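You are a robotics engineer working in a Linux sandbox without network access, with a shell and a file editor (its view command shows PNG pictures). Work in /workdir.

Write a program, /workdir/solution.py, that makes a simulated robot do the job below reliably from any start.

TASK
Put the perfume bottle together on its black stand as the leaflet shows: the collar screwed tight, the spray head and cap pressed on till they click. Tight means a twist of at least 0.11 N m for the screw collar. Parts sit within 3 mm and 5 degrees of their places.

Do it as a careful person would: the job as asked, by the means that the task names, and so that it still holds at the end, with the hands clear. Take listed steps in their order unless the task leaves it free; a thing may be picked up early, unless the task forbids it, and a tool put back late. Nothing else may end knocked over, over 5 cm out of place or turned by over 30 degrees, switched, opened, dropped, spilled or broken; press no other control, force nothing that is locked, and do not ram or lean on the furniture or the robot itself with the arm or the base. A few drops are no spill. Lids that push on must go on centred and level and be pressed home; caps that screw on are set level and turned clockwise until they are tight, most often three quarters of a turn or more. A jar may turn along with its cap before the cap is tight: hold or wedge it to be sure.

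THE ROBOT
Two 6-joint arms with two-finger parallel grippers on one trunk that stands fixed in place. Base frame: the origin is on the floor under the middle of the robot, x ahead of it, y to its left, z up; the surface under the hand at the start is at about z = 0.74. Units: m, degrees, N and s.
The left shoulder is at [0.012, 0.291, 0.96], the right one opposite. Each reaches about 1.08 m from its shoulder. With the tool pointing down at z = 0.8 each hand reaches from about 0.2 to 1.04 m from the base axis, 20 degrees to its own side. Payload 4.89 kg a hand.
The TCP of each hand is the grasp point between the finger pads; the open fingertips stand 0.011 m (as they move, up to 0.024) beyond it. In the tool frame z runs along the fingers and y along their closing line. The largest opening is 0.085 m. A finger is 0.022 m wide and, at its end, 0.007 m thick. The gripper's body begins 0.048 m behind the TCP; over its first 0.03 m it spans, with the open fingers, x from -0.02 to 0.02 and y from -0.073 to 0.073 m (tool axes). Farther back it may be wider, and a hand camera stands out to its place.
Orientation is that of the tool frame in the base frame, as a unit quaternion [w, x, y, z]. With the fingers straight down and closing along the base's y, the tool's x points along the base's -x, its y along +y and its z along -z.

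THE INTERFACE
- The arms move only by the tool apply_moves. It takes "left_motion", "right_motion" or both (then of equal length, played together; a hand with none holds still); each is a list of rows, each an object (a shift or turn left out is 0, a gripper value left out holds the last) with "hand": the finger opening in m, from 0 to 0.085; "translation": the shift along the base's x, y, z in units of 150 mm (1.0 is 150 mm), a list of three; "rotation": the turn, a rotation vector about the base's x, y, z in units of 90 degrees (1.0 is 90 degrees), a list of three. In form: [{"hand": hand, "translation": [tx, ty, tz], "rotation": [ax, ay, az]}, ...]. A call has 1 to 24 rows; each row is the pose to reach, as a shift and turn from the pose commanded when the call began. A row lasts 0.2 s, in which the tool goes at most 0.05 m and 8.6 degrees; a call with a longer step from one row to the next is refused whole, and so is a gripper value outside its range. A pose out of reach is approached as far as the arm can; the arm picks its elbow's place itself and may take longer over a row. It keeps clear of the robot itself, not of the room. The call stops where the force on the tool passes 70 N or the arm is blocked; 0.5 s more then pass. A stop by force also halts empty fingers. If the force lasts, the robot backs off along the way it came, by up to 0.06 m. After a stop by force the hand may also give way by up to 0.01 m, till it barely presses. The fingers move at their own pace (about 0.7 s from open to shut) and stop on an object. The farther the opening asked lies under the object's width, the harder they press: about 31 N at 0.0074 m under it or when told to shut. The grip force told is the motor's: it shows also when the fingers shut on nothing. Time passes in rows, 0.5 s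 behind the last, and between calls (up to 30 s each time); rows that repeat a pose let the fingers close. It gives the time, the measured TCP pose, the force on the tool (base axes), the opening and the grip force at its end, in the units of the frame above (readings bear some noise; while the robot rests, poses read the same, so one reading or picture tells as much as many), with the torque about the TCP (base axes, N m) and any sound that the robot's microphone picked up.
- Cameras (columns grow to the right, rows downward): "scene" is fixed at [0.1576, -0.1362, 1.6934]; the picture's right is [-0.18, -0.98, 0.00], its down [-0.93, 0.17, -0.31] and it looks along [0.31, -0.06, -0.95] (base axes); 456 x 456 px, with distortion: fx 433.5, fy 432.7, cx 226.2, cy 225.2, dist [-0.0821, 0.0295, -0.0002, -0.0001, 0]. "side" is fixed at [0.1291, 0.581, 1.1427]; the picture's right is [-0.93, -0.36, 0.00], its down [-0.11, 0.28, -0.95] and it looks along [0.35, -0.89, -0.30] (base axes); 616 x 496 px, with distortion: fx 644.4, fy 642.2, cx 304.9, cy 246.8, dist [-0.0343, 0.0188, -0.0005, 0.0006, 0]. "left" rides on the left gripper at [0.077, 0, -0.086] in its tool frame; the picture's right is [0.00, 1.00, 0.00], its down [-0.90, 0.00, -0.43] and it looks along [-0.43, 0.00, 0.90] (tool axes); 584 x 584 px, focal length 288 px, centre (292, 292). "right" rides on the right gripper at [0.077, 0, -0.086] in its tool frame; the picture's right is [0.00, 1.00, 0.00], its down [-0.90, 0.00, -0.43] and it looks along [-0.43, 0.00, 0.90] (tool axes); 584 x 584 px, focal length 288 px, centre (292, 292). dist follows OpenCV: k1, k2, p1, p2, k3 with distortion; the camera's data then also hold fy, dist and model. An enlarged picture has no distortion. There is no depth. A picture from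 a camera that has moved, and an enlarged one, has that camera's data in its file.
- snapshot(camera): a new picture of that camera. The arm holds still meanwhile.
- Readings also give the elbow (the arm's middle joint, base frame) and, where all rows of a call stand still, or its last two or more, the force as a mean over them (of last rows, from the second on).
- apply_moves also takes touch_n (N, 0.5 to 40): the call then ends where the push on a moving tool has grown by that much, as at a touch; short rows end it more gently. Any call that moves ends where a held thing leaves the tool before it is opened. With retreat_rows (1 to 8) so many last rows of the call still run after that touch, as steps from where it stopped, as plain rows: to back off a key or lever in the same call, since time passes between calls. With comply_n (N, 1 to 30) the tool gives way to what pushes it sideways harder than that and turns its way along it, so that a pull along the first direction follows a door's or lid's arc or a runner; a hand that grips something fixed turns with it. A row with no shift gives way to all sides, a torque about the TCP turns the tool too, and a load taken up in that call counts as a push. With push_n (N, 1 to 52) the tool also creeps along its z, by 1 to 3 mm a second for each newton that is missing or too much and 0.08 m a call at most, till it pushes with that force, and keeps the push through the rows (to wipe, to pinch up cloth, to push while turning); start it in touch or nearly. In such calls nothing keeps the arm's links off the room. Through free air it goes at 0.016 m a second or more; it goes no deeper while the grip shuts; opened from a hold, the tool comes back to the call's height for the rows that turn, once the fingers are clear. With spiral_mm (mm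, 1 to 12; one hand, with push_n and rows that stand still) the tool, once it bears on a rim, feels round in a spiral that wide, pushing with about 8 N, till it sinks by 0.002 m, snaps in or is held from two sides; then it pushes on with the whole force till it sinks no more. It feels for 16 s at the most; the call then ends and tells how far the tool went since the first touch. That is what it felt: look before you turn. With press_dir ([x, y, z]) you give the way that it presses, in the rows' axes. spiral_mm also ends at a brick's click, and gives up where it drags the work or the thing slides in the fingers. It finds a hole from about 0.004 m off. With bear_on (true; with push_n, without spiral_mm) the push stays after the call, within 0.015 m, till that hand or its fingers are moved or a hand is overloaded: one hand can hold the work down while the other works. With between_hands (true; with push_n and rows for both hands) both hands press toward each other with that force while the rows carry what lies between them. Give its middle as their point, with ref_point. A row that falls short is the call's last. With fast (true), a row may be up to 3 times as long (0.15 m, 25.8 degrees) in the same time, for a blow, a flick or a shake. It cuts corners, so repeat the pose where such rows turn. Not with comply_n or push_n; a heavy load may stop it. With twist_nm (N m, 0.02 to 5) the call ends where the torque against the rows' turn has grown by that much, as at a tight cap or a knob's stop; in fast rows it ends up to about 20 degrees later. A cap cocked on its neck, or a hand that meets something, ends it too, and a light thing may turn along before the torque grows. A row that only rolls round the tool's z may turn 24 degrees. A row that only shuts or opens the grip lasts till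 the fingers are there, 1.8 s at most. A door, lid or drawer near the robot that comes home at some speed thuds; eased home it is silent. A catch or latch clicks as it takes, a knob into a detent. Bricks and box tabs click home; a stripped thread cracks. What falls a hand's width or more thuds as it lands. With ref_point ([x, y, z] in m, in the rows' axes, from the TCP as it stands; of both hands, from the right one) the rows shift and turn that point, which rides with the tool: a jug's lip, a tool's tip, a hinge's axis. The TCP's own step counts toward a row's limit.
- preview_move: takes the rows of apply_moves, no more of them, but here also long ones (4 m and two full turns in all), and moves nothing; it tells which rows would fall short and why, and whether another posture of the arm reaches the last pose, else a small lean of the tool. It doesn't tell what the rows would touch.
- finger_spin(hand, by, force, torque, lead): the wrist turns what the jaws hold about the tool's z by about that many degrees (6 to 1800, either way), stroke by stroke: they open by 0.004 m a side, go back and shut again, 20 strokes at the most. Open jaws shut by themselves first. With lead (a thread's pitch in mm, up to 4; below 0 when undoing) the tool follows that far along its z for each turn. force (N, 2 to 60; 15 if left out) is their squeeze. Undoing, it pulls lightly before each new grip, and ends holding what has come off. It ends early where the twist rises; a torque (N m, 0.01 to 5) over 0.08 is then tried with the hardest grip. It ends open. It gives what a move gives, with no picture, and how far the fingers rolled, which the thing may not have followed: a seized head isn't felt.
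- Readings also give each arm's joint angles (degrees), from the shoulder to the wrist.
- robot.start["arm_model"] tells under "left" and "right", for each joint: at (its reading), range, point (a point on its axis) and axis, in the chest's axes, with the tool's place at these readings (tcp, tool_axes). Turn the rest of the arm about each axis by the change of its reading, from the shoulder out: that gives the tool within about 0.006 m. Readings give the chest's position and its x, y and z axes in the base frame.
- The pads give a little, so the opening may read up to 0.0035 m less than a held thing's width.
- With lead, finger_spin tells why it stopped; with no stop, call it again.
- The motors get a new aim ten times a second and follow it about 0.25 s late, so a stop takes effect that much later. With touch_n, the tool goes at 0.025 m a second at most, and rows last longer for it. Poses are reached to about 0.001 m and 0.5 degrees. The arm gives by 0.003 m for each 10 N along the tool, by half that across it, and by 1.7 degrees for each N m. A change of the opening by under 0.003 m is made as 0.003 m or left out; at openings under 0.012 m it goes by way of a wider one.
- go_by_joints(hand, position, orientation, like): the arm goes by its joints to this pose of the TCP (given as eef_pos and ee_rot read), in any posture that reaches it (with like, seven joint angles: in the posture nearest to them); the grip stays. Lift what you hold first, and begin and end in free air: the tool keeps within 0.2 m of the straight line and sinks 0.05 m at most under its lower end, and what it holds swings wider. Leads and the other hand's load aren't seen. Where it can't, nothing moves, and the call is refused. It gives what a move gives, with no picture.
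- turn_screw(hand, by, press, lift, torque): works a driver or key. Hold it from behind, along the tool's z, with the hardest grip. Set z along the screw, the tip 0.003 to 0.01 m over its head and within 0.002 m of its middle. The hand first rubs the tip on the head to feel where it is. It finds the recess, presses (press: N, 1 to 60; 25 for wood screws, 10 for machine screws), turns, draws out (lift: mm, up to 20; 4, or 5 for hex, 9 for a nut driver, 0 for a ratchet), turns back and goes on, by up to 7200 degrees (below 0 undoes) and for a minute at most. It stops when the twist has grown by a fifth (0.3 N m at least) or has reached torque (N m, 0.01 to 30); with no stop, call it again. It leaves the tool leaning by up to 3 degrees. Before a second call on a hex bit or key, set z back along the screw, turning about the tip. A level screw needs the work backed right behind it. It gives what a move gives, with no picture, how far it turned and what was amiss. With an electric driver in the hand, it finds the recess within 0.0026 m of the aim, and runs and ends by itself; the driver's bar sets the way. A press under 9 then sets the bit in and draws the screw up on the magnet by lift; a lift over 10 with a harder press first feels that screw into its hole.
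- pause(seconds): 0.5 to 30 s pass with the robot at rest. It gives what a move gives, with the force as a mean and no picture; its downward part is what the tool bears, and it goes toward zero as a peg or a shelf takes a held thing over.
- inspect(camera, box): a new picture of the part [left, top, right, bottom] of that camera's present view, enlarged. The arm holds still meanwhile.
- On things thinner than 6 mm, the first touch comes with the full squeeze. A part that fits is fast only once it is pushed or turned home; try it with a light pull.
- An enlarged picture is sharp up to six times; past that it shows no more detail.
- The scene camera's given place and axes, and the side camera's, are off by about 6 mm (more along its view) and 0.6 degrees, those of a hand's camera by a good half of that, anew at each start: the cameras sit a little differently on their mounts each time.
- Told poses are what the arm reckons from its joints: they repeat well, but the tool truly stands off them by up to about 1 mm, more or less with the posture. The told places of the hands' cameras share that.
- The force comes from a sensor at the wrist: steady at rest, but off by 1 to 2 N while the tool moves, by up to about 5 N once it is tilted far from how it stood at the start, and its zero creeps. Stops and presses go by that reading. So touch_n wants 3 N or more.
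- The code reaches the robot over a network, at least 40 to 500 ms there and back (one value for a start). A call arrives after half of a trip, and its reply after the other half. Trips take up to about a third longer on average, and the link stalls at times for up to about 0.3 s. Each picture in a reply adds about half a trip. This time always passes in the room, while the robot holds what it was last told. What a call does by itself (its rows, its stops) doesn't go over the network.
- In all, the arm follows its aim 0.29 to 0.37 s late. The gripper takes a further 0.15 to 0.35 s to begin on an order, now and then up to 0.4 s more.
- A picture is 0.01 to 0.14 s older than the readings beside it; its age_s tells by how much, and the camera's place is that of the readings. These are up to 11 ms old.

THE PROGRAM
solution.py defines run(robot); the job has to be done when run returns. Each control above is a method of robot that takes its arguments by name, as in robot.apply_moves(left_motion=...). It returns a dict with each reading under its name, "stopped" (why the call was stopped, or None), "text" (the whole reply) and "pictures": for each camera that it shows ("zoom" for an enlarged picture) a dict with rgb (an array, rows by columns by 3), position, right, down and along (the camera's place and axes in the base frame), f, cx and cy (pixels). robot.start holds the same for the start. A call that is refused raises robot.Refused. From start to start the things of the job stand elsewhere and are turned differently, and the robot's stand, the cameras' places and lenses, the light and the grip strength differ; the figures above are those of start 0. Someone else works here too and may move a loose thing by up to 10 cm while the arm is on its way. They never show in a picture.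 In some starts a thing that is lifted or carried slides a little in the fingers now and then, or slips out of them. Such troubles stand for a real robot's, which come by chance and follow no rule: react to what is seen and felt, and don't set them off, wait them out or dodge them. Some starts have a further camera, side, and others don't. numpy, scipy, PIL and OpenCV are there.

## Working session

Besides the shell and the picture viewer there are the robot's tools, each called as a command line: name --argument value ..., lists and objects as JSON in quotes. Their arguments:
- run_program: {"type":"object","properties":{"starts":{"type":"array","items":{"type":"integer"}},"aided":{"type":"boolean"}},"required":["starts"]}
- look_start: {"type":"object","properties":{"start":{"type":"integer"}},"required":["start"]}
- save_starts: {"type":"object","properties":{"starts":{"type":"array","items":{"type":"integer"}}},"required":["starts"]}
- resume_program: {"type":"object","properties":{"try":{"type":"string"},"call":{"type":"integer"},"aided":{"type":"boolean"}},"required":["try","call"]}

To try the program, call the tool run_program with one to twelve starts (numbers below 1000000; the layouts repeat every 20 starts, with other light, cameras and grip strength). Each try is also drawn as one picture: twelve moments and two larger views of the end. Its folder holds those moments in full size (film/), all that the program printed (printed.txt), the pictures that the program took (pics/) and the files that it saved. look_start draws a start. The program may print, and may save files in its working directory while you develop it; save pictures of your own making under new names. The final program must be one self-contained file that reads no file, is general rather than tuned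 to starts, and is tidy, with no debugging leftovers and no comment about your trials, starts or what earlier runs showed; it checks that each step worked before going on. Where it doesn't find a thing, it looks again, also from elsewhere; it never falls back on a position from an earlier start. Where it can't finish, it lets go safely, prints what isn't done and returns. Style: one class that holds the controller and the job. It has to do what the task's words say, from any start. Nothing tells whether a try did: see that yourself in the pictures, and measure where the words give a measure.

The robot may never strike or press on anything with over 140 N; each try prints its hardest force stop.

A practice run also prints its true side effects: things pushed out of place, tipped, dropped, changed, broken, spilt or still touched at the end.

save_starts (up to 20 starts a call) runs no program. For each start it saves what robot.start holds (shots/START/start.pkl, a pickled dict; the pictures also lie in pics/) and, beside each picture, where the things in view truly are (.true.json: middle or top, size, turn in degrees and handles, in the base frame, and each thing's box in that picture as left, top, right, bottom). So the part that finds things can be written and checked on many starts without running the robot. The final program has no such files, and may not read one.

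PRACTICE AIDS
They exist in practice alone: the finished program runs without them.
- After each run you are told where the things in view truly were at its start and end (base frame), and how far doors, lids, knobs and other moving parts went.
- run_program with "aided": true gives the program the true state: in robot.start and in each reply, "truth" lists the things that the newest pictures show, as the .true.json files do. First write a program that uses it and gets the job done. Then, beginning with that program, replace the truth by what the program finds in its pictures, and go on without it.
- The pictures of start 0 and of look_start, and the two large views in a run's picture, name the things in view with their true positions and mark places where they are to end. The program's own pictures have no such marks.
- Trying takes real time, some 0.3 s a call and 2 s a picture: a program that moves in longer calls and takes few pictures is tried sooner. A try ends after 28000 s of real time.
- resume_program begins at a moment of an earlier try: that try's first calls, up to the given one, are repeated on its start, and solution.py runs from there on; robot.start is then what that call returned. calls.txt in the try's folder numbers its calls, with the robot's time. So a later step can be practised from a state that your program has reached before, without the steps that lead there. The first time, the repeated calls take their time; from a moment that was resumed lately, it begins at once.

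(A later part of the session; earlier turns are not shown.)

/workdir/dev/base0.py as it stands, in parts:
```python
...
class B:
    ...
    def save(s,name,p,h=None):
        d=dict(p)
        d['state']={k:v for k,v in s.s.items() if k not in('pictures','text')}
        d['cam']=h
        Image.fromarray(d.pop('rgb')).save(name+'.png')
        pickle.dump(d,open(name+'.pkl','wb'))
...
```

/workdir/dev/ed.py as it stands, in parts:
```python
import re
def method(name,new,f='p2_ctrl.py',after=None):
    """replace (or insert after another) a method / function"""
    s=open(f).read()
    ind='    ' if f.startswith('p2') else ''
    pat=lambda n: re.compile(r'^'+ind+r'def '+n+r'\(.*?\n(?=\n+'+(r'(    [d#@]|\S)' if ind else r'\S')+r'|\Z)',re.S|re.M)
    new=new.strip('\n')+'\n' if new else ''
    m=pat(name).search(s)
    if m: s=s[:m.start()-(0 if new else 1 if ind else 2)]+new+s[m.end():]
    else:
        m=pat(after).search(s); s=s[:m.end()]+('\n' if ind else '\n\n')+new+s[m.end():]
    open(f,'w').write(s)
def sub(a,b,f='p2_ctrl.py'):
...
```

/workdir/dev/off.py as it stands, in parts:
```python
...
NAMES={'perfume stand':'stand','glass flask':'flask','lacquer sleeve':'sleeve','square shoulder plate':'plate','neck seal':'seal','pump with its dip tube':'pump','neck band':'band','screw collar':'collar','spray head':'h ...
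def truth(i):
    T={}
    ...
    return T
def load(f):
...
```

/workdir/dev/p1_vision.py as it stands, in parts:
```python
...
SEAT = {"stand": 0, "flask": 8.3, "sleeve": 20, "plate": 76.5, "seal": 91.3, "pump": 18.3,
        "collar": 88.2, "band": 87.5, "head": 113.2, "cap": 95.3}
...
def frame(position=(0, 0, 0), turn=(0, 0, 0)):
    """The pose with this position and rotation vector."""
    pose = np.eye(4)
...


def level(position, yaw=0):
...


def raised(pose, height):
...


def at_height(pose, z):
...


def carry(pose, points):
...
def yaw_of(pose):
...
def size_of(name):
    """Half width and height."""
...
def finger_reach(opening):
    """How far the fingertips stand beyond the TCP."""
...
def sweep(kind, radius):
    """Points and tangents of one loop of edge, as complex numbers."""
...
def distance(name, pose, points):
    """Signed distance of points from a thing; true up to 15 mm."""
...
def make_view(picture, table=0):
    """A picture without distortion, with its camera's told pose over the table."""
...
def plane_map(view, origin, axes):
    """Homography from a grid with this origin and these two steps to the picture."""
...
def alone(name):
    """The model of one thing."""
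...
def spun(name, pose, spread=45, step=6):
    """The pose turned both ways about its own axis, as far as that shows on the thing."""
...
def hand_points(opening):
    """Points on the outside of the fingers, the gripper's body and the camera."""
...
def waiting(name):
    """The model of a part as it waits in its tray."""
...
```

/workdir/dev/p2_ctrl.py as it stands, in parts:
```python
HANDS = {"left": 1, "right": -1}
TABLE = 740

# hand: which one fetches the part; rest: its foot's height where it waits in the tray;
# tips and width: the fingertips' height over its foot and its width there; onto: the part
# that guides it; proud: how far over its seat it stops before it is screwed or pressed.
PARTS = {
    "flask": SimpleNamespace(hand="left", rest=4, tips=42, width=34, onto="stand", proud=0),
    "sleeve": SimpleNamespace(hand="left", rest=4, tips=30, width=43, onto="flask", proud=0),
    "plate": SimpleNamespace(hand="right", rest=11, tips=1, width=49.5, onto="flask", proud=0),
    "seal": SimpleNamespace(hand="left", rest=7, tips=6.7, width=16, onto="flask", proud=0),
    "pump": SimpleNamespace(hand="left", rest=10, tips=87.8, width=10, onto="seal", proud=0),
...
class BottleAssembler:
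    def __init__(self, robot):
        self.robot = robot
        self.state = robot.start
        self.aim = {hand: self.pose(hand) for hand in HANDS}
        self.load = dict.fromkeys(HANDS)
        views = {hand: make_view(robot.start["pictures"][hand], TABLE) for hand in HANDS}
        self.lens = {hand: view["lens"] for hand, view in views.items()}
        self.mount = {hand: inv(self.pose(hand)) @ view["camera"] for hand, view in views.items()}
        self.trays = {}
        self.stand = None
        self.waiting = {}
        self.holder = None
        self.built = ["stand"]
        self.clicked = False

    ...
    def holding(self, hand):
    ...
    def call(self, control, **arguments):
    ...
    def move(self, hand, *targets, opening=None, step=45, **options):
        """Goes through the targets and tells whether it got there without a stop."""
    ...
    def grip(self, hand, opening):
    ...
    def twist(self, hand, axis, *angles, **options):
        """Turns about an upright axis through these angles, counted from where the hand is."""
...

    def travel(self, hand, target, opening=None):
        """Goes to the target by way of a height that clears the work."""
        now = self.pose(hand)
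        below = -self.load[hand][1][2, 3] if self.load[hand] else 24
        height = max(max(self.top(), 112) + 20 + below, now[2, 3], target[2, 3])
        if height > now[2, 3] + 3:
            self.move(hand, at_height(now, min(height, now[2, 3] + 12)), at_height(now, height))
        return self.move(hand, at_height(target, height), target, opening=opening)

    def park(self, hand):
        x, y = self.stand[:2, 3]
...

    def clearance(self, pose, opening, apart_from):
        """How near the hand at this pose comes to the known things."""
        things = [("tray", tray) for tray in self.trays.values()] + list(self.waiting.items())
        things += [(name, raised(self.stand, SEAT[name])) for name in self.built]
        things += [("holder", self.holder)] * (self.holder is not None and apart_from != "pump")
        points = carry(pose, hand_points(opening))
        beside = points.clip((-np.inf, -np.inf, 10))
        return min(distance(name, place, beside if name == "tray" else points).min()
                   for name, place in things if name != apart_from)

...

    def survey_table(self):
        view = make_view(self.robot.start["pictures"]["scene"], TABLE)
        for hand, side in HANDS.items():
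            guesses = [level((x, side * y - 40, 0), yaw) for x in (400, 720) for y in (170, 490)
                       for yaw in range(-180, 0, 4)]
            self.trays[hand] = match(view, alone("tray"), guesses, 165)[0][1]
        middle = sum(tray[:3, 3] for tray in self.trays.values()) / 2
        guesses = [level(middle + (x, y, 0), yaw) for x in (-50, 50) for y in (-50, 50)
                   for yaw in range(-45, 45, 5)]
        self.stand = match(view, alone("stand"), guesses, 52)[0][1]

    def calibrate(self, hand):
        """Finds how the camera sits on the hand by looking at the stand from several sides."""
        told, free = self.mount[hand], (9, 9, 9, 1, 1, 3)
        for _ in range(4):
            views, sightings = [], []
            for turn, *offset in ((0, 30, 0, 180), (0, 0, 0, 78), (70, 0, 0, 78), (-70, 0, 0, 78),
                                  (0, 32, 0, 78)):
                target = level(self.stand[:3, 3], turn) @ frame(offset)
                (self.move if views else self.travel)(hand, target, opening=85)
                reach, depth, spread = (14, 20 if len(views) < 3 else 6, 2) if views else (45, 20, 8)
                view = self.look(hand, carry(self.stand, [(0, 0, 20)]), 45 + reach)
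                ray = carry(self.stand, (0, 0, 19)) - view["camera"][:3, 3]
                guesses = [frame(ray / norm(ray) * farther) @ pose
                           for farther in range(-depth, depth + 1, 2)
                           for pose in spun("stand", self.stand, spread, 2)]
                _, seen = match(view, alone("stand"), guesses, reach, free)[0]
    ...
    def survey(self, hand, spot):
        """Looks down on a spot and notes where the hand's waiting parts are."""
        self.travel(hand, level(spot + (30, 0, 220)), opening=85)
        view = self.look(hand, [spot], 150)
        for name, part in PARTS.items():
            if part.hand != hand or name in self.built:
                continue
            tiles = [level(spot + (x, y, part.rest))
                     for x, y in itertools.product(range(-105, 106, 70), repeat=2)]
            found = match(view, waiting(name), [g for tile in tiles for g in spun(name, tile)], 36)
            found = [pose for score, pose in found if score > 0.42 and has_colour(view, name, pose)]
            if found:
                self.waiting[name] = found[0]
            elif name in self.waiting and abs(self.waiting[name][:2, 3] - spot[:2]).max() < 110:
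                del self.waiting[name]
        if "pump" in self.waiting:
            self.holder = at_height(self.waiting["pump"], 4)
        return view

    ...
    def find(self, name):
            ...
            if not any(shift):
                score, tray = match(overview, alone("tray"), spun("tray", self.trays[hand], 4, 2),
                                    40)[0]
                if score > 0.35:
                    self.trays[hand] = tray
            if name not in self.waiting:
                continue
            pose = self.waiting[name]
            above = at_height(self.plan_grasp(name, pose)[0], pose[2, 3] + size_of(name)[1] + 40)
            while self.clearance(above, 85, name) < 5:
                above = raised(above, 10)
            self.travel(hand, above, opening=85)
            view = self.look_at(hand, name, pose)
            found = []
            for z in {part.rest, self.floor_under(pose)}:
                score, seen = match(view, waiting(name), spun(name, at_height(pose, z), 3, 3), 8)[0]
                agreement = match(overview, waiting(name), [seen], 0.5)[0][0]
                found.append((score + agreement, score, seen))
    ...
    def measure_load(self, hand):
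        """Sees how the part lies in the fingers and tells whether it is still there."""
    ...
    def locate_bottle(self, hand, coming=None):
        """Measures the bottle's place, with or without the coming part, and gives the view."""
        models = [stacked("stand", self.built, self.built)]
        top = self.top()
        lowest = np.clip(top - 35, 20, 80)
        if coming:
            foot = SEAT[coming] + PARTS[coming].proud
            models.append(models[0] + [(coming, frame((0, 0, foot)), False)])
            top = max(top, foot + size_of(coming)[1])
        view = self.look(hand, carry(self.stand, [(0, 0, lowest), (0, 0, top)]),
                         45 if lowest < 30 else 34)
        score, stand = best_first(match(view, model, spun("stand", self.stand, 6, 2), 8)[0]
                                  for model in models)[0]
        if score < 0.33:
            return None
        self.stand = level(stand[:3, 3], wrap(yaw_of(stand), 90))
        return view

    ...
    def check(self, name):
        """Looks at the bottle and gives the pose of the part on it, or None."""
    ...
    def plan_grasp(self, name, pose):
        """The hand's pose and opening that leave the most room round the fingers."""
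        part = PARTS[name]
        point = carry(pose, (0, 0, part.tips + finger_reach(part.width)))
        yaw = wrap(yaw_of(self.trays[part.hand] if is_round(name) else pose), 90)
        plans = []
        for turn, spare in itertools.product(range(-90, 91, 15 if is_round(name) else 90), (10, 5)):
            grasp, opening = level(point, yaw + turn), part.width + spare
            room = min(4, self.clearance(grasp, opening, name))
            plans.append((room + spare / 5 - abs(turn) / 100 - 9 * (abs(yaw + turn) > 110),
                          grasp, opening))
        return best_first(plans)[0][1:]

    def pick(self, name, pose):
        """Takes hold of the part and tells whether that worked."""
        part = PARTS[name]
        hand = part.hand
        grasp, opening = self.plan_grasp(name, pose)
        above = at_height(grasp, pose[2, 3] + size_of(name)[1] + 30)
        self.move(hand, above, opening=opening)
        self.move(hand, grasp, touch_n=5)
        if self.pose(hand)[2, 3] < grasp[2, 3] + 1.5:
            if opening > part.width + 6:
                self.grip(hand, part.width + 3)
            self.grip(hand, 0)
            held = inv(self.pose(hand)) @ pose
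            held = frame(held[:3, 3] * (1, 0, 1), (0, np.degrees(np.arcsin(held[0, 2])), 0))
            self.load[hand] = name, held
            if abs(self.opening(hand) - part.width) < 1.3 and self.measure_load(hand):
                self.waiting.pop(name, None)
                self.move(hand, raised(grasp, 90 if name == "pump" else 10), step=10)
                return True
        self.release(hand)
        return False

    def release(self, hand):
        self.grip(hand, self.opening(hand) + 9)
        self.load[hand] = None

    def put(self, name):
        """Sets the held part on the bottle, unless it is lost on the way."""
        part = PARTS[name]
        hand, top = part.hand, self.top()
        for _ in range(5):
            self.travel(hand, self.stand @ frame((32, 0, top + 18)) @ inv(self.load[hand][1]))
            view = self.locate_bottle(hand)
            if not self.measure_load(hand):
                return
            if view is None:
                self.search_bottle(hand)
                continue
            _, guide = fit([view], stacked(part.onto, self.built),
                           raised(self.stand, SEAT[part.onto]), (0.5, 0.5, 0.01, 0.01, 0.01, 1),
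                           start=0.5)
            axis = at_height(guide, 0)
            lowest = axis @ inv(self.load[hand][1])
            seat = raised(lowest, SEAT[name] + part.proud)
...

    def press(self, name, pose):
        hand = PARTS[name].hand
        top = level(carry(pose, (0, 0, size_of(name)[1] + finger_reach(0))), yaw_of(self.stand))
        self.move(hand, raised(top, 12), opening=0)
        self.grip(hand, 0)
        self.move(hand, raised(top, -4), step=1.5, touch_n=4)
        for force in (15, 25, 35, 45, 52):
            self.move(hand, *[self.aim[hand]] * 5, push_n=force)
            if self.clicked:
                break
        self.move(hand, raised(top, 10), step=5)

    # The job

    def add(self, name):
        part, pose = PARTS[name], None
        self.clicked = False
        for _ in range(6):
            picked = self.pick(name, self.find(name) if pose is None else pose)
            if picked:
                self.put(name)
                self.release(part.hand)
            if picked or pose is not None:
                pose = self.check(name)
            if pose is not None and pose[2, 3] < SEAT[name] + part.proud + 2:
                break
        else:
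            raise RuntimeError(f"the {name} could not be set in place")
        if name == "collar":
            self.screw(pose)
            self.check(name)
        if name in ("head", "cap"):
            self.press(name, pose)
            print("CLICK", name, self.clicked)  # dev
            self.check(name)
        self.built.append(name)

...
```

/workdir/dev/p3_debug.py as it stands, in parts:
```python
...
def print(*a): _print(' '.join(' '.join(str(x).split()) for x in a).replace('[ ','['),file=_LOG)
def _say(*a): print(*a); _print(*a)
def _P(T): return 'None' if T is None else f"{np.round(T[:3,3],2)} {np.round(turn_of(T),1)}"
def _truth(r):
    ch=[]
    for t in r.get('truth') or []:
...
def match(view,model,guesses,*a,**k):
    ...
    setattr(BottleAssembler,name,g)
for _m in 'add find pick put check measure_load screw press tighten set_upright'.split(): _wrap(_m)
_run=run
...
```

```bash
cd /workdir/dev && cat > /tmp/e.py <<'EOF'
from ed import *
sub('''        self.stand = None
        self.waiting = {}
        self.holder = None
''','''        self.stand = None
        self.waiting = {}
        self.fixtures = {}
''')
method('travel','''
    def travel(self, hand, target, opening=None):
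        """Goes to the target by way of a height that clears the work."""
        now = self.pose(hand)
        below = -self.load[hand][1][2, 3] if self.load[hand] else 24
        height = max(max(self.top(), 112) + 20 + below, now[2, 3], target[2, 3])
        lift = at_height(now, min(height, now[2, 3] + 12)), at_height(now, height)
        if height < now[2, 3] + 3 or self.move(hand, *lift):
            self.move(hand, at_height(target, height), target, opening=opening)
''')
method('clearance','''
    def clearance(self, points, apart_from):
        """How near the points come to the known things, the floors of the trays aside."""
        things = [("tray", tray) for tray in self.trays.values()]
        things += [*self.waiting.items(), *self.fixtures.items()]
        things += [(name, raised(self.stand, SEAT[name])) for name in self.built]
        beside = points.clip((-np.inf, -np.inf, 10))
        own = [name for name, _, _ in waiting(apart_from)]
        return min(distance(name, place, beside if name == "tray" else points).min()
                   for name, place in things if name not in own)
''')
method('room','''
    def room(self, pose, opening, apart_from):
        """The clearance of a hand at this pose."""
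        return self.clearance(carry(pose, hand_points(opening)), apart_from)
''',after='clearance')
method('survey_table','''
    def survey_table(self):
        """Finds the trays, the stand and the leaflet from above."""
        pictures = self.robot.start["pictures"]
        for _ in range(3):
            view, scores = make_view(pictures["scene"], TABLE), {}
            for hand, side in HANDS.items():
                guesses = [level((x, side * y - 40, 0), yaw) for x in (400, 720) for y in (170, 490)
                           for yaw in range(-180, 0, 4)]
                scores[hand], self.trays[hand] = match(view, alone("tray"), guesses, 165)[0]
            middle = sum(tray[:3, 3] for tray in self.trays.values()) / 2
            guesses = [level(middle + (x, y, 0), yaw) for x in (-50, 50) for y in (-50, 50)
                       for yaw in range(-45, 45, 5)]
            scores["stand"], self.stand = match(view, alone("stand"), guesses, 52)[0]
            if min(scores.values()) > 0.48:
                guesses = [level(middle + (200, 0, 132), yaw) @ frame(turn=(-120, 0, 0))
                           for yaw in range(-130, -49, 2)]
                score, leaflet = match(view, alone("leaflet"), guesses, 200)[0]
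                if score > 0.48:
                    self.fixtures["leaflet"] = leaflet
                return
            for hand, side in HANDS.items():
                self.move(hand, frame((-30, 130 * side, 0)) @ self.aim[hand])
            pictures = self.call("snapshot", camera="scene")["pictures"]
        raise RuntimeError("the trays and the stand were not found")
''')
sub('self.holder = at_height(self.waiting["pump"], 4)','self.fixtures["holder"] = at_height(self.waiting["pump"], 4)')
sub('''self.plan_grasp(name, pose)[0], pose[2, 3] + size_of(name)[1] + 40)
            while self.clearance(above, 85, name) < 5:''','''self.plan_grasp(name, pose)[0], pose[2, 3] + size_of(name)[1] + 40)
            while self.room(above, 85, name) < 5:''')
sub('room = min(4, self.clearance(grasp, opening, name))','room = min(4, self.room(grasp, opening, name))')
method('slide_clear','''
    def slide_clear(self, name, pose):
        """Draws a hemmed-in part away from its neighbours, under the fingertips."""
        hand, (radius, height) = PARTS[name].hand, size_of(name)
        circle = np.array([(point.real, point.imag, 0) for point in sweep("round", 1)[0]])
        edge = carry(pose, circle * radius + (0, 0, height))

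        def gain(way):
            free = min(self.clearance(edge + way * share, name) for share in (0.3, 0.6, 1))
            return 5 * min(free, 1) + self.room(*self.plan_grasp(name, frame(way) @ pose), name)

        way = max(circle * 22, key=gain)
        point = carry(pose, (0, 0, height + finger_reach(12)))
        top = max((level(point, yaw) for yaw in range(-90, 90, 10)),
                  key=lambda top: self.room(top, 12, name))
        self.move(hand, raised(top, 30), raised(top, 10), opening=12, step=10)
        self.move(hand, raised(top, -3), step=1.5, touch_n=3)
        self.move(hand, frame(way) @ self.aim[hand], step=2, push_n=3)
        self.move(hand, raised(self.aim[hand], 10), step=5)
''',after='plan_grasp')
method('pick','''
    def pick(self, name, pose):
        """Takes hold of the part and tells whether that worked."""
        part = PARTS[name]
        hand = part.hand
        grasp, opening = self.plan_grasp(name, pose)
        if self.room(grasp, opening, name) < 0 and pose[2, 3] + size_of(name)[1] < 25:
            self.slide_clear(name, pose)
            return False
        above = at_height(grasp, pose[2, 3] + size_of(name)[1] + 30)
        self.move(hand, above, opening=opening)
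        self.move(hand, grasp, touch_n=5)
        if self.pose(hand)[2, 3] < grasp[2, 3] + 1.5:
            if opening > part.width + 6:
                self.grip(hand, part.width + 3)
            self.grip(hand, 0)
            held = inv(self.pose(hand)) @ pose
            held = frame(held[:3, 3] * (1, 0, 1), (0, np.degrees(np.arcsin(held[0, 2])), 0))
            self.load[hand] = name, held
            if abs(self.opening(hand) - part.width) < 1.3 and self.measure_load(hand):
                self.waiting.pop(name, None)
                self.move(hand, raised(grasp, 90 if name == "pump" else 10), step=10)
                return True
        self.release(hand)
        return False
''')
sub('''            view = self.locate_bottle(hand)
            if not self.measure_load(hand):
                return
''','''            view = self.locate_bottle(hand) if self.holding(hand) else None
            if not self.measure_load(hand):
                return
''')
sub('''spun("stand", self.stand, 6, 2), 8)[0]''','''spun("stand", self.stand, 12, 2), 8)[0]''')
method('screw','''
    def grip_collar(self, collar, yaw):
        """Takes the collar on the neck with the hand turned to this yaw; gives the idle torque."""
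        part = PARTS["collar"]
        foot = max(collar[2, 3], SEAT["collar"])
        grasp = level((*collar[:2, 3], foot + 7 + finger_reach(part.width)), yaw)
        self.move(part.hand, at_height(grasp, self.pose(part.hand)[2, 3]), grasp,
                  opening=part.width + 9, step=8)
        idle = self.state[part.hand + "_moment"][2]
        self.grip(part.hand, 0)
        return idle

    def run_down(self, collar):
        """Turns the collar down its thread, stroke by stroke, until it resists."""
        hand = PARTS["collar"].hand
        for stroke in range(10):
            self.grip_collar(raised(collar, -stroke * THREAD_PITCH * 160 / 360), 75)
            free = self.twist(hand, collar, -160, push_n=11, twist_nm=0.08)
            self.release(hand)
            if not free:
                return

    def tighten(self, collar):
        """Twists the collar, pressing down so that the stand stays put; gives the torque held."""
        hand = PARTS["collar"].hand
        idle, torques = self.grip_collar(collar, 60), [0, 0]
        for _ in range(12):
            self.twist(hand, collar, -6, -6, push_n=12)
            torques = sorted(torques + [self.state[hand + "_moment"][2] - idle])
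            print("torque", round(self.state[hand + "_moment"][2] - idle, 2))  # dev
            if torques[-2] > TIGHT + 0.055:
                break
        self.release(hand)
        return torques[-2]

    def screw(self, collar):
        hand = PARTS["collar"].hand
        for _ in range(4):
            self.run_down(collar)
            collar = self.check("collar")
            if collar is None:
                break
            if collar[2, 3] > SEAT["collar"] + 2.2:
                # It has caught part of the way down: ease it back before going on.
                self.grip_collar(collar, -75)
                self.twist(hand, collar, 150, push_n=8)
                self.release(hand)
            elif self.tighten(collar) > TIGHT + 0.025:
                return
        raise RuntimeError("the collar could not be screwed tight")
''')
method('press','''
    def press(self, name, pose):
        """Presses the part home with the shut fingers, no harder than it takes to click."""
        hand = PARTS[name].hand
        for _ in range(3):
            top = level(carry(pose, (0, 0, size_of(name)[1] + finger_reach(0))), yaw_of(self.stand))
            self.move(hand, raised(top, 12), opening=0)
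            self.grip(hand, 0)
            self.move(hand, raised(top, -4), step=1.5, touch_n=4)
            for force in (15, 25, 35, 45, 52):
                self.move(hand, *[self.aim[hand]] * 5, push_n=force)
                if self.clicked:
                    break
            self.move(hand, raised(top, 10), step=5)
            print("CLICK", name, self.clicked, force)  # dev
            pose = self.check(name)
            if pose is None:
                break
            if self.clicked and pose[2, 3] < SEAT[name] + 2.5:
                return
        raise RuntimeError(f"the {name} did not click home")
''')
sub('''            self.screw(pose)
            self.check(name)
        if name in ("head", "cap"):
            self.press(name, pose)
            print("CLICK", name, self.clicked)  # dev
            self.check(name)
''','''            self.screw(pose)
        if name in ("head", "cap"):
            self.press(name, pose)
''')
sub('''TABLE = 740
''','''TABLE = 740
THREAD_PITCH = 2
TIGHT = 0.11
''')
sub("for _m in 'add find pick put check measure_load screw press tighten set_upright'.split()","for _m in 'add find pick put check measure_load screw press tighten set_upright slide_clear'.split()",'p3_debug.py')
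EOF
PYTHONPATH=. python /tmp/e.py && ./mk dev && sed -i 's/elif l.startswith(.turned.).*/elif l.startswith(">> slide_clear"): out.append(f"drag#{n}")/' sm && sed -i "s/w\[1\]+'-click' if/w[1]+w[-1] if/" sm
```

```text
1047 ../solution.py
```

run_program --starts '[3,12,13,14]' --aided true

```text
start 3: the program ran to its end; ended at 606 s after 254 calls; force stops 0; side effects: none; picture: runs/016_start3/film.png
truly, at the start (base frame, m): perfume stand middle [0.501, -0.076, 0.75], turned -96.0 degrees; glass flask middle [0.421, 0.177, 0.788], turned -88.0 degrees; lacquer sleeve middle [0.499, 0.179, 0.774], turned -88.0 degrees; square shoulder plate middle [0.526, -0.238, 0.756], turned -83.0 degrees; neck seal middle [0.423, 0.082, 0.752], turned -88.0 degrees; pump with its dip tube middle [0.501, 0.084, 0.801], turned -88.0 degrees; neck band middle [0.439, -0.351, 0.747], turned 2.0 degrees; screw collar middle [0.443, -0.236, 0.754], turned -83.0 degrees; spray head middle [0.45, -0.291, 0.75], turned -83.0 degrees; round perfume cap middle [0.537, -0.323, 0.764], turned -83.0 degrees; perfume leaflet middle [0.695, -0.004, 0.873], turned -90.0 degrees; bottle tray middle [0.46, 0.133, 0.787], turned -88.0 degrees; trim tray middle [0.491, -0.281, 0.747], turned -83.0 degrees
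truly, at the end (base frame, m): perfume stand middle [0.501, -0.076, 0.75], turned -98.0 degrees; glass flask middle [0.501, -0.076, 0.792], turned -99.0 degrees; lacquer sleeve middle [0.501, -0.076, 0.79], turned -98.0 degrees; square shoulder plate middle [0.501, -0.076, 0.822], turned -98.0 degrees; neck seal middle [0.501, -0.076, 0.836], turned -77.0 degrees; pump with its dip tube middle [0.501, -0.076, 0.809], turned -112.0 degrees; neck band middle [0.438, -0.351, 0.747], turned 1.0 degrees; screw collar middle [0.501, -0.076, 0.837], turned -101.0 degrees; spray head middle [0.451, -0.291, 0.75], turned -83.0 degrees; round perfume cap middle [0.537, -0.323, 0.764], turned -83.0 degrees; trim tray middle [0.492, -0.28, 0.747], turned -83.0 degrees; bottle tray middle [0.46, 0.133, 0.787], turned -88.0 degrees; perfume leaflet middle [0.695, -0.004, 0.873], turned -90.0 degrees; purple pyjama top middle [0.878, -0.442, 0.784], its own corners (two of the hem, then the upper outer ends) [[0.971, -0.428, 0.743], [0.869, -0.461, 0.742], [0.95, -0.308, 0.752], [0.951, -0.497, 0.741]], the middle of its top edge [0.766, -0.417, 0.744], 12% lying open
solution.py", line 972, in run
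    BottleAssembler(robot).assemble()
    ~~~~~~~~~~~~~~~~~~~~~~~~~~~~~~~^^
  File "solution.py", line 967, in assemble
    self.add(name)
    ~~~~~~~~^^^^^^
  File "solution.py", line 1033, in g
    r=f(self,*a,**k)
  File "solution.py", line 952, in add
    raise RuntimeError(f"the {name} could not be set in place")
RuntimeError: the band could not be set in place

calls 254

start 12: the program ran to its end; ended at 544 s after 281 calls; force stops 0; side effects: none; picture: runs/016_start12/film.png
truly, at the start (base frame, m): perfume stand middle [0.484, 0.005, 0.75], turned -115.0 degrees; glass flask middle [0.397, 0.275, 0.788], turned -90.0 degrees; lacquer sleeve middle [0.475, 0.275, 0.774], turned -90.0 degrees; square shoulder plate middle [0.47, -0.157, 0.756], turned -103.0 degrees; neck seal middle [0.398, 0.18, 0.752], turned -90.0 degrees; pump with its dip tube middle [0.476, 0.18, 0.801], turned -90.0 degrees; neck band middle [0.387, -0.242, 0.747], turned -33.0 degrees; screw collar middle [0.392, -0.127, 0.754], turned -103.0 degrees; spray head middle [0.38, -0.181, 0.75], turned -103.0 degrees; round perfume cap middle [0.451, -0.241, 0.764], turned -103.0 degrees; purple pyjama top middle [0.818, -0.382, 0.784], its own corners (two of the hem, then the upper outer ends) [[0.912, -0.373, 0.743], [0.808, -0.401, 0.742], [0.898, -0.253, 0.752], [0.887, -0.441, 0.741]], the middle of its top edge [0.708, -0.35, 0.744], 12% lying open; perfume leaflet middle [0.662, 0.028, 0.873], turned -90.0 degrees; trim tray middle [0.423, -0.185, 0.747], turned -103.0 degrees; bottle tray middle [0.436, 0.23, 0.787], turned -90.0 degrees; lit mirror middle [0.766, -0.571, 0.845], turned -90.0 degrees; blue plug middle [0.641, -0.566, 0.745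], turned -90.0 degrees
truly, at the end (base frame, m): perfume stand middle [0.484, 0.005, 0.75], turned -116.0 degrees; glass flask middle [0.484, 0.005, 0.792], turned -117.0 degrees; lacquer sleeve middle [0.484, 0.005, 0.79], turned -117.0 degrees; square shoulder plate middle [0.484, 0.005, 0.822], turned -116.0 degrees; neck seal middle [0.484, 0.005, 0.836], turned -123.0 degrees; pump with its dip tube middle [0.484, 0.006, 0.809], turned -131.0 degrees; neck band middle [0.485, 0.005, 0.831], turned -125.0 degrees; screw collar middle [0.484, 0.005, 0.837], turned -123.0 degrees; spray head middle [0.484, 0.006, 0.86], turned -117.0 degrees; round perfume cap middle [0.484, 0.005, 0.855], turned -115.0 degrees; bottle tray middle [0.436, 0.23, 0.787], turned -90.0 degrees; trim tray middle [0.422, -0.185, 0.747], turned -102.0 degrees; blue lead middle [0.536, -0.6, 0.742]; blue plug middle [0.641, -0.566, 0.745], turned -90.0 degrees; perfume leaflet middle [0.662, 0.028, 0.873], turned -90.0 degrees; purple pyjama top middle [0.818, -0.382, 0.784], its own corners (two of the hem, then the upper outer ends) [[0.912, -0.373, 0.743], [0.808, -0.401, 0.742], [0.898, -0.253, 0.752], [0.887, -0.441, 0.741]], the middle of its top edge [0.708, -0.35, 0.744], 12% lying open
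calls 281

start 13: the program ran to its end; ended at 564 s after 286 calls; force stops 0; side effects: none; picture: runs/016_start13/film.png
truly, at the start (base frame, m): perfume stand middle [0.518, -0.019, 0.75], turned -91.0 degrees; glass flask middle [0.535, 0.227, 0.788], turned -95.0 degrees; lacquer sleeve middle [0.613, 0.22, 0.774], turned -95.0 degrees; square shoulder plate middle [0.554, -0.155, 0.756], turned -99.0 degrees; neck seal middle [0.527, 0.132, 0.752], turned -95.0 degrees; pump with its dip tube middle [0.605, 0.126, 0.801], turned -95.0 degrees; neck band middle [0.445, -0.329, 0.743], turned 155.0 degrees; screw collar middle [0.475, -0.13, 0.754], turned -99.0 degrees; spray head middle [0.466, -0.184, 0.75], turned -99.0 degrees; round perfume cap middle [0.54, -0.24, 0.764], turned -99.0 degrees; bottle tray middle [0.569, 0.179, 0.787], turned -95.0 degrees; trim tray middle [0.508, -0.186, 0.747], turned -99.0 degrees; perfume leaflet middle [0.757, -0.007, 0.873], turned -95.0 degrees
truly, at the end (base frame, m): perfume stand middle [0.519, -0.019, 0.75], turned -90.0 degrees; glass flask middle [0.519, -0.019, 0.792], turned -90.0 degrees; lacquer sleeve middle [0.519, -0.019, 0.79], turned -90.0 degrees; square shoulder plate middle [0.519, -0.019, 0.822], turned -89.0 degrees; neck seal middle [0.519, -0.018, 0.836], turned -95.0 degrees; pump with its dip tube middle [0.519, -0.018, 0.809], turned -101.0 degrees; neck band middle [0.52, -0.019, 0.831], turned 165.0 degrees; screw collar middle [0.519, -0.019, 0.837], turned -108.0 degrees; spray head middle [0.519, -0.018, 0.859], turned -89.0 degrees; round perfume cap middle [0.519, -0.019, 0.855], turned -90.0 degrees; bottle tray middle [0.569, 0.179, 0.787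], turned -95.0 degrees; trim tray middle [0.508, -0.186, 0.747], turned -99.0 degrees; blue lead middle [0.564, -0.621, 0.742]; blue plug middle [0.672, -0.598, 0.745], turned -96.0 degrees; blue plug middle [0.664, -0.666, 0.744], turned -96.0 degrees
calls 286

start 14: the program ran to its end; ended at 518 s after 281 calls; force stops 0; side effects: none; picture: runs/016_start14/film.png
truly, at the start (base frame, m): perfume stand middle [0.61, 0.033, 0.75], turned -69.0 degrees; glass flask middle [0.629, 0.28, 0.788], turned -107.0 degrees; lacquer sleeve middle [0.704, 0.257, 0.774], turned -107.0 degrees; square shoulder plate middle [0.647, -0.162, 0.756], turned -99.0 degrees; neck seal middle [0.601, 0.189, 0.752], turned -107.0 degrees; pump with its dip tube middle [0.676, 0.166, 0.801], turned -107.0 degrees; neck band middle [0.553, -0.241, 0.747], turned -99.0 degrees; screw collar middle [0.568, -0.137, 0.754], turned -99.0 degrees; spray head middle [0.559, -0.191, 0.75], turned -99.0 degrees; round perfume cap middle [0.633, -0.247, 0.764], turned -99.0 degrees; bottle tray middle [0.652, 0.226, 0.787], turned -107.0 degrees; trim tray middle [0.601, -0.193, 0.747], turned -99.0 degrees; perfume leaflet middle [0.847, -0.009, 0.873], turned -99.0 degrees; purple pyjama top middle [0.954, -0.418, 0.784], its own corners (two of the hem, then the upper outer ends) [[1.048, -0.421, 0.743], [0.941, -0.435, 0.742], [1.049, -0.3, 0.752], [1.015, -0.485, 0.741]], the middle of its top edge [0.848, -0.373, 0.744], 12% lying open
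truly, at the end (base frame, m): perfume stand middle [0.61, 0.033, 0.75], turned -73.0 degrees; glass flask middle [0.611, 0.034, 0.792], turned -73.0 degrees; lacquer sleeve middle [0.611, 0.033, 0.79], turned -74.0 degrees; square shoulder plate middle [0.611, 0.033, 0.822], turned -73.0 degrees; neck seal middle [0.611, 0.034, 0.836], turned -81.0 degrees; pump with its dip tube middle [0.611, 0.034, 0.809], turned -89.0 degrees; neck band middle [0.611, 0.034, 0.831], turned 17.0 degrees; screw collar middle [0.611, 0.034, 0.837], turned -85.0 degrees; spray head middle [0.611, 0.034, 0.86], turned -74.0 degrees; round perfume cap middle [0.611, 0.034, 0.855], turned -76.0 degrees; trim tray middle [0.601, -0.193, 0.747], turned -99.0 degrees; bottle tray middle [0.652, 0.226, 0.787], turned -107.0 degrees; blue lead middle [0.647, -0.6, 0.742]; blue plug middle [0.755, -0.579, 0.745], turned -97.0 degrees; perfume leaflet middle [0.847, -0.009, 0.873], turned -99.0 degrees
calls 281
```

```bash
cd /workdir/dev && ./sm 016; grep -h MOUNT /workdir/runs/016_start{3,13}/log.txt; ./lg 016_3 198 232 180
```

```text
016_start3 254 cal0.69 cal0.68 slid:flask(x0.1 z-1.8 r-0.1)#38 gap:collar7.9#150 tq[0.16, 0.17, 0.17] drag#209 pick:band:False#209 drag#218 pick:band:False#218 drag#227 pick:band:False#227 drag#236 pick:band:False#236 drag#245 pick:band:False#245 drag#254 pick:band:False#254 (f"the {name} could not be set in place") RuntimeError: the band could not be set in place
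016_start12 281 cal0.75 cal0.72 slid:flask(x-0.1 z-2.1 r0.2)#38 tq[0.16, 0.17, 0.19] head15 cap15
016_start13 286 cal0.67 cal0.69 gap:collar7.1#150 gap:collar-1.4#151 tq[0.15, 0.18, 0.2] head25 gap:cap9.3#271 cap15
016_start14 281 cal0.69 cal0.69 tq[0.16, 0.18, 0.19] gap:head-2.0#236 head15 gap:cap9.6#265 cap25
MOUNT 1 [0.11 1.16 -6.86] [-0. -0. -0.] 0.78 | 0.78
MOUNT 2 [0.01 1. -7.2 ] [-0.1 -0. 0. ] 0.78 0.72 | 0.75
MOUNT 3 [-2.78 -0.01 -7.65] [-0.1 -0.1 0.1] 0.78 0.71 0.66 | 0.72
MOUNT 4 [-2.67 1.14 -7.22] [0.2 -0.1 0.2] 0.78 0.69 0.69 0.82 | 0.74
MOUNT 5 [-2.28 0.52 -7.49] [0.1 -0.2 0.3] 0.78 0.69 0.65 0.76 0.57 | 0.69
MOUNT 1 [0.06 0.03 -0.33] [0.1 -0. -0. ] 0.73 | 0.73
MOUNT 2 [-0.01 0.2 -0.72] [0.1 0.1 0.2] 0.72 0.73 | 0.72
MOUNT 3 [1.38 -2.65 -2.05] [0.2 0.1 0.1] 0.72 0.73 0.68 | 0.71
MOUNT 4 [1.6 -1.48 -1.56] [0.4 0. 0.3] 0.73 0.69 0.65 0.76 | 0.71
MOUNT 5 [1.72 -2.08 -1.82] [0.3 -0. 0.4] 0.72 0.66 0.67 0.71 0.66 | 0.68
MOUNT 1 [-0.01 0.08 1.24] [-0. -0. -0.] 0.78 | 0.78
MOUNT 2 [0.01 -0.37 1.3 ] [-0.6 0. 0.1] 0.78 0.72 | 0.75
MOUNT 3 [1.01 -0.64 1.18] [-0.5 -0. 0.1] 0.78 0.72 0.67 | 0.72
MOUNT 4 [0.78 0.67 1.62] [-0.3 0.1 0.2] 0.77 0.61 0.65 0.8 | 0.71
MOUNT 5 [0.77 -0.12 1.26] [-0.4 0.1 0.1] 0.77 0.69 0.68 0.64 0.58 | 0.67
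MOUNT 1 [0.07 -0.44 1.96] [0.1 -0.1 -0. ] 0.75 | 0.75
MOUNT 2 [0.02 -0.13 1.1 ] [0.3 -0.1 0. ] 0.73 0.73 | 0.73
MOUNT 3 [0.92 -3.21 -0.3 ] [0.3 -0.1 0.1] 0.73 0.73 0.68 | 0.71
MOUNT 4 [1.23 -2.75 0.04] [0.4 -0.2 0.2] 0.74 0.7 0.69 0.75 | 0.72
MOUNT 5 [1.15 -2.95 -0.08] [0.4 -0.2 0.2] 0.74 0.7 0.69 0.73 0.59 | 0.69
#198 ap r n3 t460.8 [500.5 -76.1 116.4] [-0.3 -0.2 0.8] F [0.4, -1.3, 11.3] Mz 0.19 o 24.3 30 push_n=12 
TRUE stand(501,-76,0,20,-98,0) flask(501,-76,8,97,-99,0) pump(501,-76,17,120,-111,0) collar(501,-76,88,107,-100,0)
torque 0.17
#199 ap r n3 t462.5 [500.8 -76.3 115.6] [0.1 -0.2 -5.4] F [-0.7, -0.1, 12.0] Mz 0.19 o 25.0 30 push_n=12 
TRUE seal(501,-76,91,102,-77,0) collar(501,-76,88,107,-101,0)
torque 0.17
#200 ap r n1 t464.6 [500.8 -76.4 115.6] [0.1 -0.2 -5.4] F [-0.3, 0.8, 1.4] Mz 0.01 o 33.9 0  
>> tighten  0.17 
>> screw  None 
>> add collar None 
#201 ap r n5 t466.6 [500.7 -76.6 219.3] [0.1 -0.2 -5.4] F [0.5, -0.2, 0.2] Mz 0.0 o 33.9 0  
#202 ap r n7 t469.1 [520.4 -281.2 219.1] [-0.2 0. 0.3] F [0.4, 1.2, 1.1] Mz 0.0 o 84.8 0  
#203 inspect right 
 match band 1 0.77 [438.41 -351.55 4. ] [-0. 0. -0.]
 match head 1 0.69 [449.98 -291.55 4. ] [-0. -0. -0.]
 match cap 1 0.82 [536.59 -323.69 4. ] [-0. 0. -0.]
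 match tray 1 0.73 [490.83 -281.39 -0. ] [0. -0. -82.6]
#204 ap r n8 t473.0 [438.3 -351.4 50. ] [-0.1 0.2 7.5] F [-0.1, 0.6, 0.7] Mz 0.01 o 84.8 0  
#205 inspect right 
 match band 1 0.7 [438.34 -350.55 4. ] [0. -0. -0.]
 match band 1 0.76 [438.41 -351.52 4. ] [-0. -0. -0.]
>> find band [438.34 -350.55 4. ] [0. -0. -0.] true (439, -351, 4, 11, 2, 0)
#206 ap r n5 t477.2 [437.8 -350.2 45. ] [-0.1 0.2 0.3] F [0.1, 0.0, 1.1] Mz 0.01 o 11.5 0  
#207 ap r n9 t480.1 [438.3 -350.2 34.8] [-0.1 0.2 0.3] F [0.8, 0.5, 1.6] Mz 0.03 o 11.5 0 touch_n=3 stopped in row 9 (right hand): TOUCH
#208 ap r n13 t483.8 [450.3 -332.1 35.2] [-0.2 0.1 0.3] F [0.5, -0.3, 1.3] Mz 0.0 o 12.2 1 push_n=3 
TRUE band(441,-350,1,24,1,20)
#209 ap r n4 t485.6 [450.4 -332.1 44.7] [-0.2 0.2 0.3] F [0.4, 0.5, 0.6] Mz -0.01 o 11.5 0  
TRUE band(439,-351,4,11,2,0)
>> slide_clear band None 
>> pick band False 
#210 ap r n6 t487.9 [450.4 -331.5 220.1] [-0.2 0.1 0.3] F [0.4, 0.5, 0.4] Mz -0.02 o 11.5 0  
#211 ap r n4 t489.8 [520.8 -281. 219.7] [-0.1 -0.1 0.3] F [0.4, -0.2, 0.6] Mz 0.0 o 85.1 0  
#212 inspect right 
 match band 1 0.75 [438.44 -351.33 4. ] [-0. 0. -0.]
 match head 1 0.69 [450.1 -291.18 4. ] [-0. -0. 0.]
 match cap 1 0.83 [536.84 -323.32 4. ] [-0. 0. -0.]
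 match tray 1 0.72 [491.04 -281.06 -0. ] [0. -0. -82.6]
#213 ap r n8 t493.6 [438. -351.1 51.3] [-0.1 0.2 7.3] F [0.6, 0.5, 1.2] Mz 0.02 o 85.1 0  
#214 inspect right 
 match band 1 0.7 [437.97 -350.6 4. ] [0. -0. -0.]
 match band 1 0.74 [438.44 -351.32 4. ] [-0. -0. -0.]
>> find band [437.97 -350.6 4. ] [0. -0. -0.] true (439, -351, 4, 11, 2, 0)
#215 ap r n6 t498.1 [437.7 -350.5 45.6] [-0.1 0.1 10.1] F [0.5, 0.5, 1.3] Mz 0.02 o 12.5 0  
#216 ap r n9 t500.9 [438.3 -350.5 34.8] [-0.1 0.1 10.1] F [0.3, 0.5, 1.0] Mz 0.03 o 12.5 0 touch_n=3 stopped in row 9 (right hand): TOUCH
#217 ap r n13 t504.6 [449.7 -331.9 35. ] [-0.1 0.1 10.1] F [0.8, -0.9, 1.5] Mz 0.01 o 12.5 0 push_n=3 
TRUE band(442,-348,0,30,-3,29)
#218 ap r n4 t506.5 [449.7 -332.2 44.6] [-0.1 0.1 10.1] F [0.5, 0.4, 0.6] Mz -0.01 o 12.5 0  
TRUE band(438,-351,4,11,1,0)
>> slide_clear band None 
>> pick band False 
#219 ap r n6 t508.7 [449.6 -332.9 220.5] [-0.1 0.1 10.1] F [0.4, -0.5, 0.2] Mz 0.0 o 12.5 0  
#220 ap r n4 t510.6 [521.1 -280.6 219.5] [0.2 0.2 0. ] F [0.0, 0.2, 0.2] Mz 0.0 o 85.1 0  
#221 inspect right 
 match band 1 0.74 [437.5 -350.96 4. ] [-0. 0. -0.]
 match head 1 0.69 [449.65 -291.02 4. ] [-0. -0. 0.]
 match cap 1 0.82 [536.2 -323.28 4. ] [-0. 0. -0.]
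 match tray 1 0.69 [490.52 -280.92 -0. ] [0. -0. -82.7]
#222 ap r n17 t516.3 [437.2 -350.5 51.6] [0.3 0. -82.7] F [0.6, 0.6, 0.6] Mz 0.01 o 85.1 0  
#223 inspect right 
 match band 1 0.71 [437.75 -350.73 4. ] [-0. -0. -0.]
 match band 1 0.74 [437.5 -350.96 4. ] [-0. -0. -0.]
>> find band [437.75 -350.73 4. ] [-0. -0. -0.] true (438, -351, 4, 11, 1, 0)
#224 ap r n17 t523.1 [437.5 -351. 45.6] [0.1 0. 9.6] F [0.5, 0.5, 1.5] Mz 0.01 o 12.2 0  
#225 ap r n9 t526.0 [438.1 -351.2 34.8] [0.1 0. 9.8] F [0.6, 0.5, 1.6] Mz 0.02 o 12.2 0 touch_n=3 stopped in row 9 (right hand): TOUCH
#226 ap r n13 t529.6 [450.4 -332.3 35.1] [0. 0. 9.8] F [0.4, -0.9, 3.8] Mz 0.0 o 12.5 0 push_n=3 
TRUE band(440,-350,1,24,0,18)
#227 ap r n3 t531.3 [449.7 -332.1 44.4] [0.1 0. 9.8] F [1.1, 0.4, 0.7] Mz 0.0 o 12.2 0  
TRUE band(438,-351,4,11,1,0)
>> slide_clear band None 
>> pick band False 
#228 ap r n6 t533.5 [449.3 -332.4 220.3] [0.1 0. 9.8] F [0.5, 0.8, -0.1] Mz -0.01 o 12.2 0  
#229 ap r n4 t535.4 [520.9 -280.9 220.4] [-0.1 -0.1 0.1] F [0.2, -0.9, 0.4] Mz 0.01 o 85.1 0  
#230 inspect right 
 match band 1 0.76 [438.15 -351.2 4. ] [-0. 0. -0.]
 match head 1 0.67 [450.11 -291.16 4. ] [-0. -0. -0.]
 match cap 1 0.82 [536.88 -323.35 4. ] [-0. 0. -0.]
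 match tray 1 0.7 [491.12 -281. -0. ] [0. -0. -82.7]
#231 ap r n17 t541.0 [438.3 -351.3 51.6] [0.1 -0.3 -82.6] F [0.3, 0.1, -0.1] Mz 0.02 o 85.1 0  
#232 inspect right 
 match band 1 0.72 [438.16 -350.56 4. ] [-0. -0. -0.]
 match band 1 0.75 [438.15 -351.2 4. ] [-0. -0. -0.]
>> find band [438.16 -350.56 4. ] [-0. -0. -0.] true (438, -351, 4, 11, 1, 0)
```

```bash
cd /workdir/dev && cat > t15.py <<'EOF'
from off import *
np.set_printoptions(suppress=True,precision=0,linewidth=200)
ims=[]
for i in range(20):
    T=truth(i); mid=(T['tray_l']+T['tray_r'])[:2,3]/2; O={}
    for f in glob.glob(f'/workdir/shots/{i}/pics/*.true.json'):
        for x in json.load(open(f))['things']:
            if x['name'] not in NAMES: O[x['name']]=np.array(x['centre'][:2])*1000-mid
    print(i,*[f'{k}{v}' for k,v in O.items()])
    st=pickle.load(open(f'/workdir/shots/{i}/start.pkl','rb')); v=make_view(st['pictures']['scene'],740)
    H=plane_map(v,(mid[0]+400,mid[1]+600,0),np.array([[0,-4.],[-4,0],[0,0]]))
    im=cv2.warpPerspective(v['rgb'],H,(300,210),flags=cv2.WARP_INVERSE_MAP|1)
    cv2.rectangle(im,(130,120),(170,140),(255,0,0),1); ims.append(im)
Image.fromarray(np.vstack([np.hstack(ims[i:i+4]) for i in range(0,20,4)])).save('/tmp/a.png')
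EOF
python t15.py
```

```text
0
1 blue lead[  60. -622.] blue plug[ 167. -594.]
2 blue lead[ 116. -600.]
3
4 purple pyjama top[ 372. -415.] blue plug[ 193. -598.] lit mirror[ 317. -604.]
5
6 purple pyjama top[ 414. -356.] blue plug[ 254. -554.] lit mirror[ 380. -548.]
7 blue plug[ 258. -548.] blue lead[ 156. -592.] purple pyjama top[ 418. -350.]
8 blue lead[ 180. -612.] blue plug[ 280. -564.] purple pyjama top[ 434. -362.]
9 purple pyjama top[ 370. -406.] blue plug[ 183. -580.] lit mirror[ 307. -594.]
10 blue lead[  86. -604.] blue plug[ 190. -572.] purple pyjama top[ 370. -390.]
11 purple pyjama top[ 380. -390.]
12 purple pyjama top[ 388. -404.] lit mirror[ 336. -594.] blue plug[ 212. -588.]
13
14 purple pyjama top[ 328. -434.]
15
16
17 blue lead[ 154. -618.] blue plug[ 256. -574.] purple pyjama top[ 417. -378.]
18 purple pyjama top[ 382. -390.] lit mirror[ 330. -580.] blue plug[ 206. -574.]
19
```

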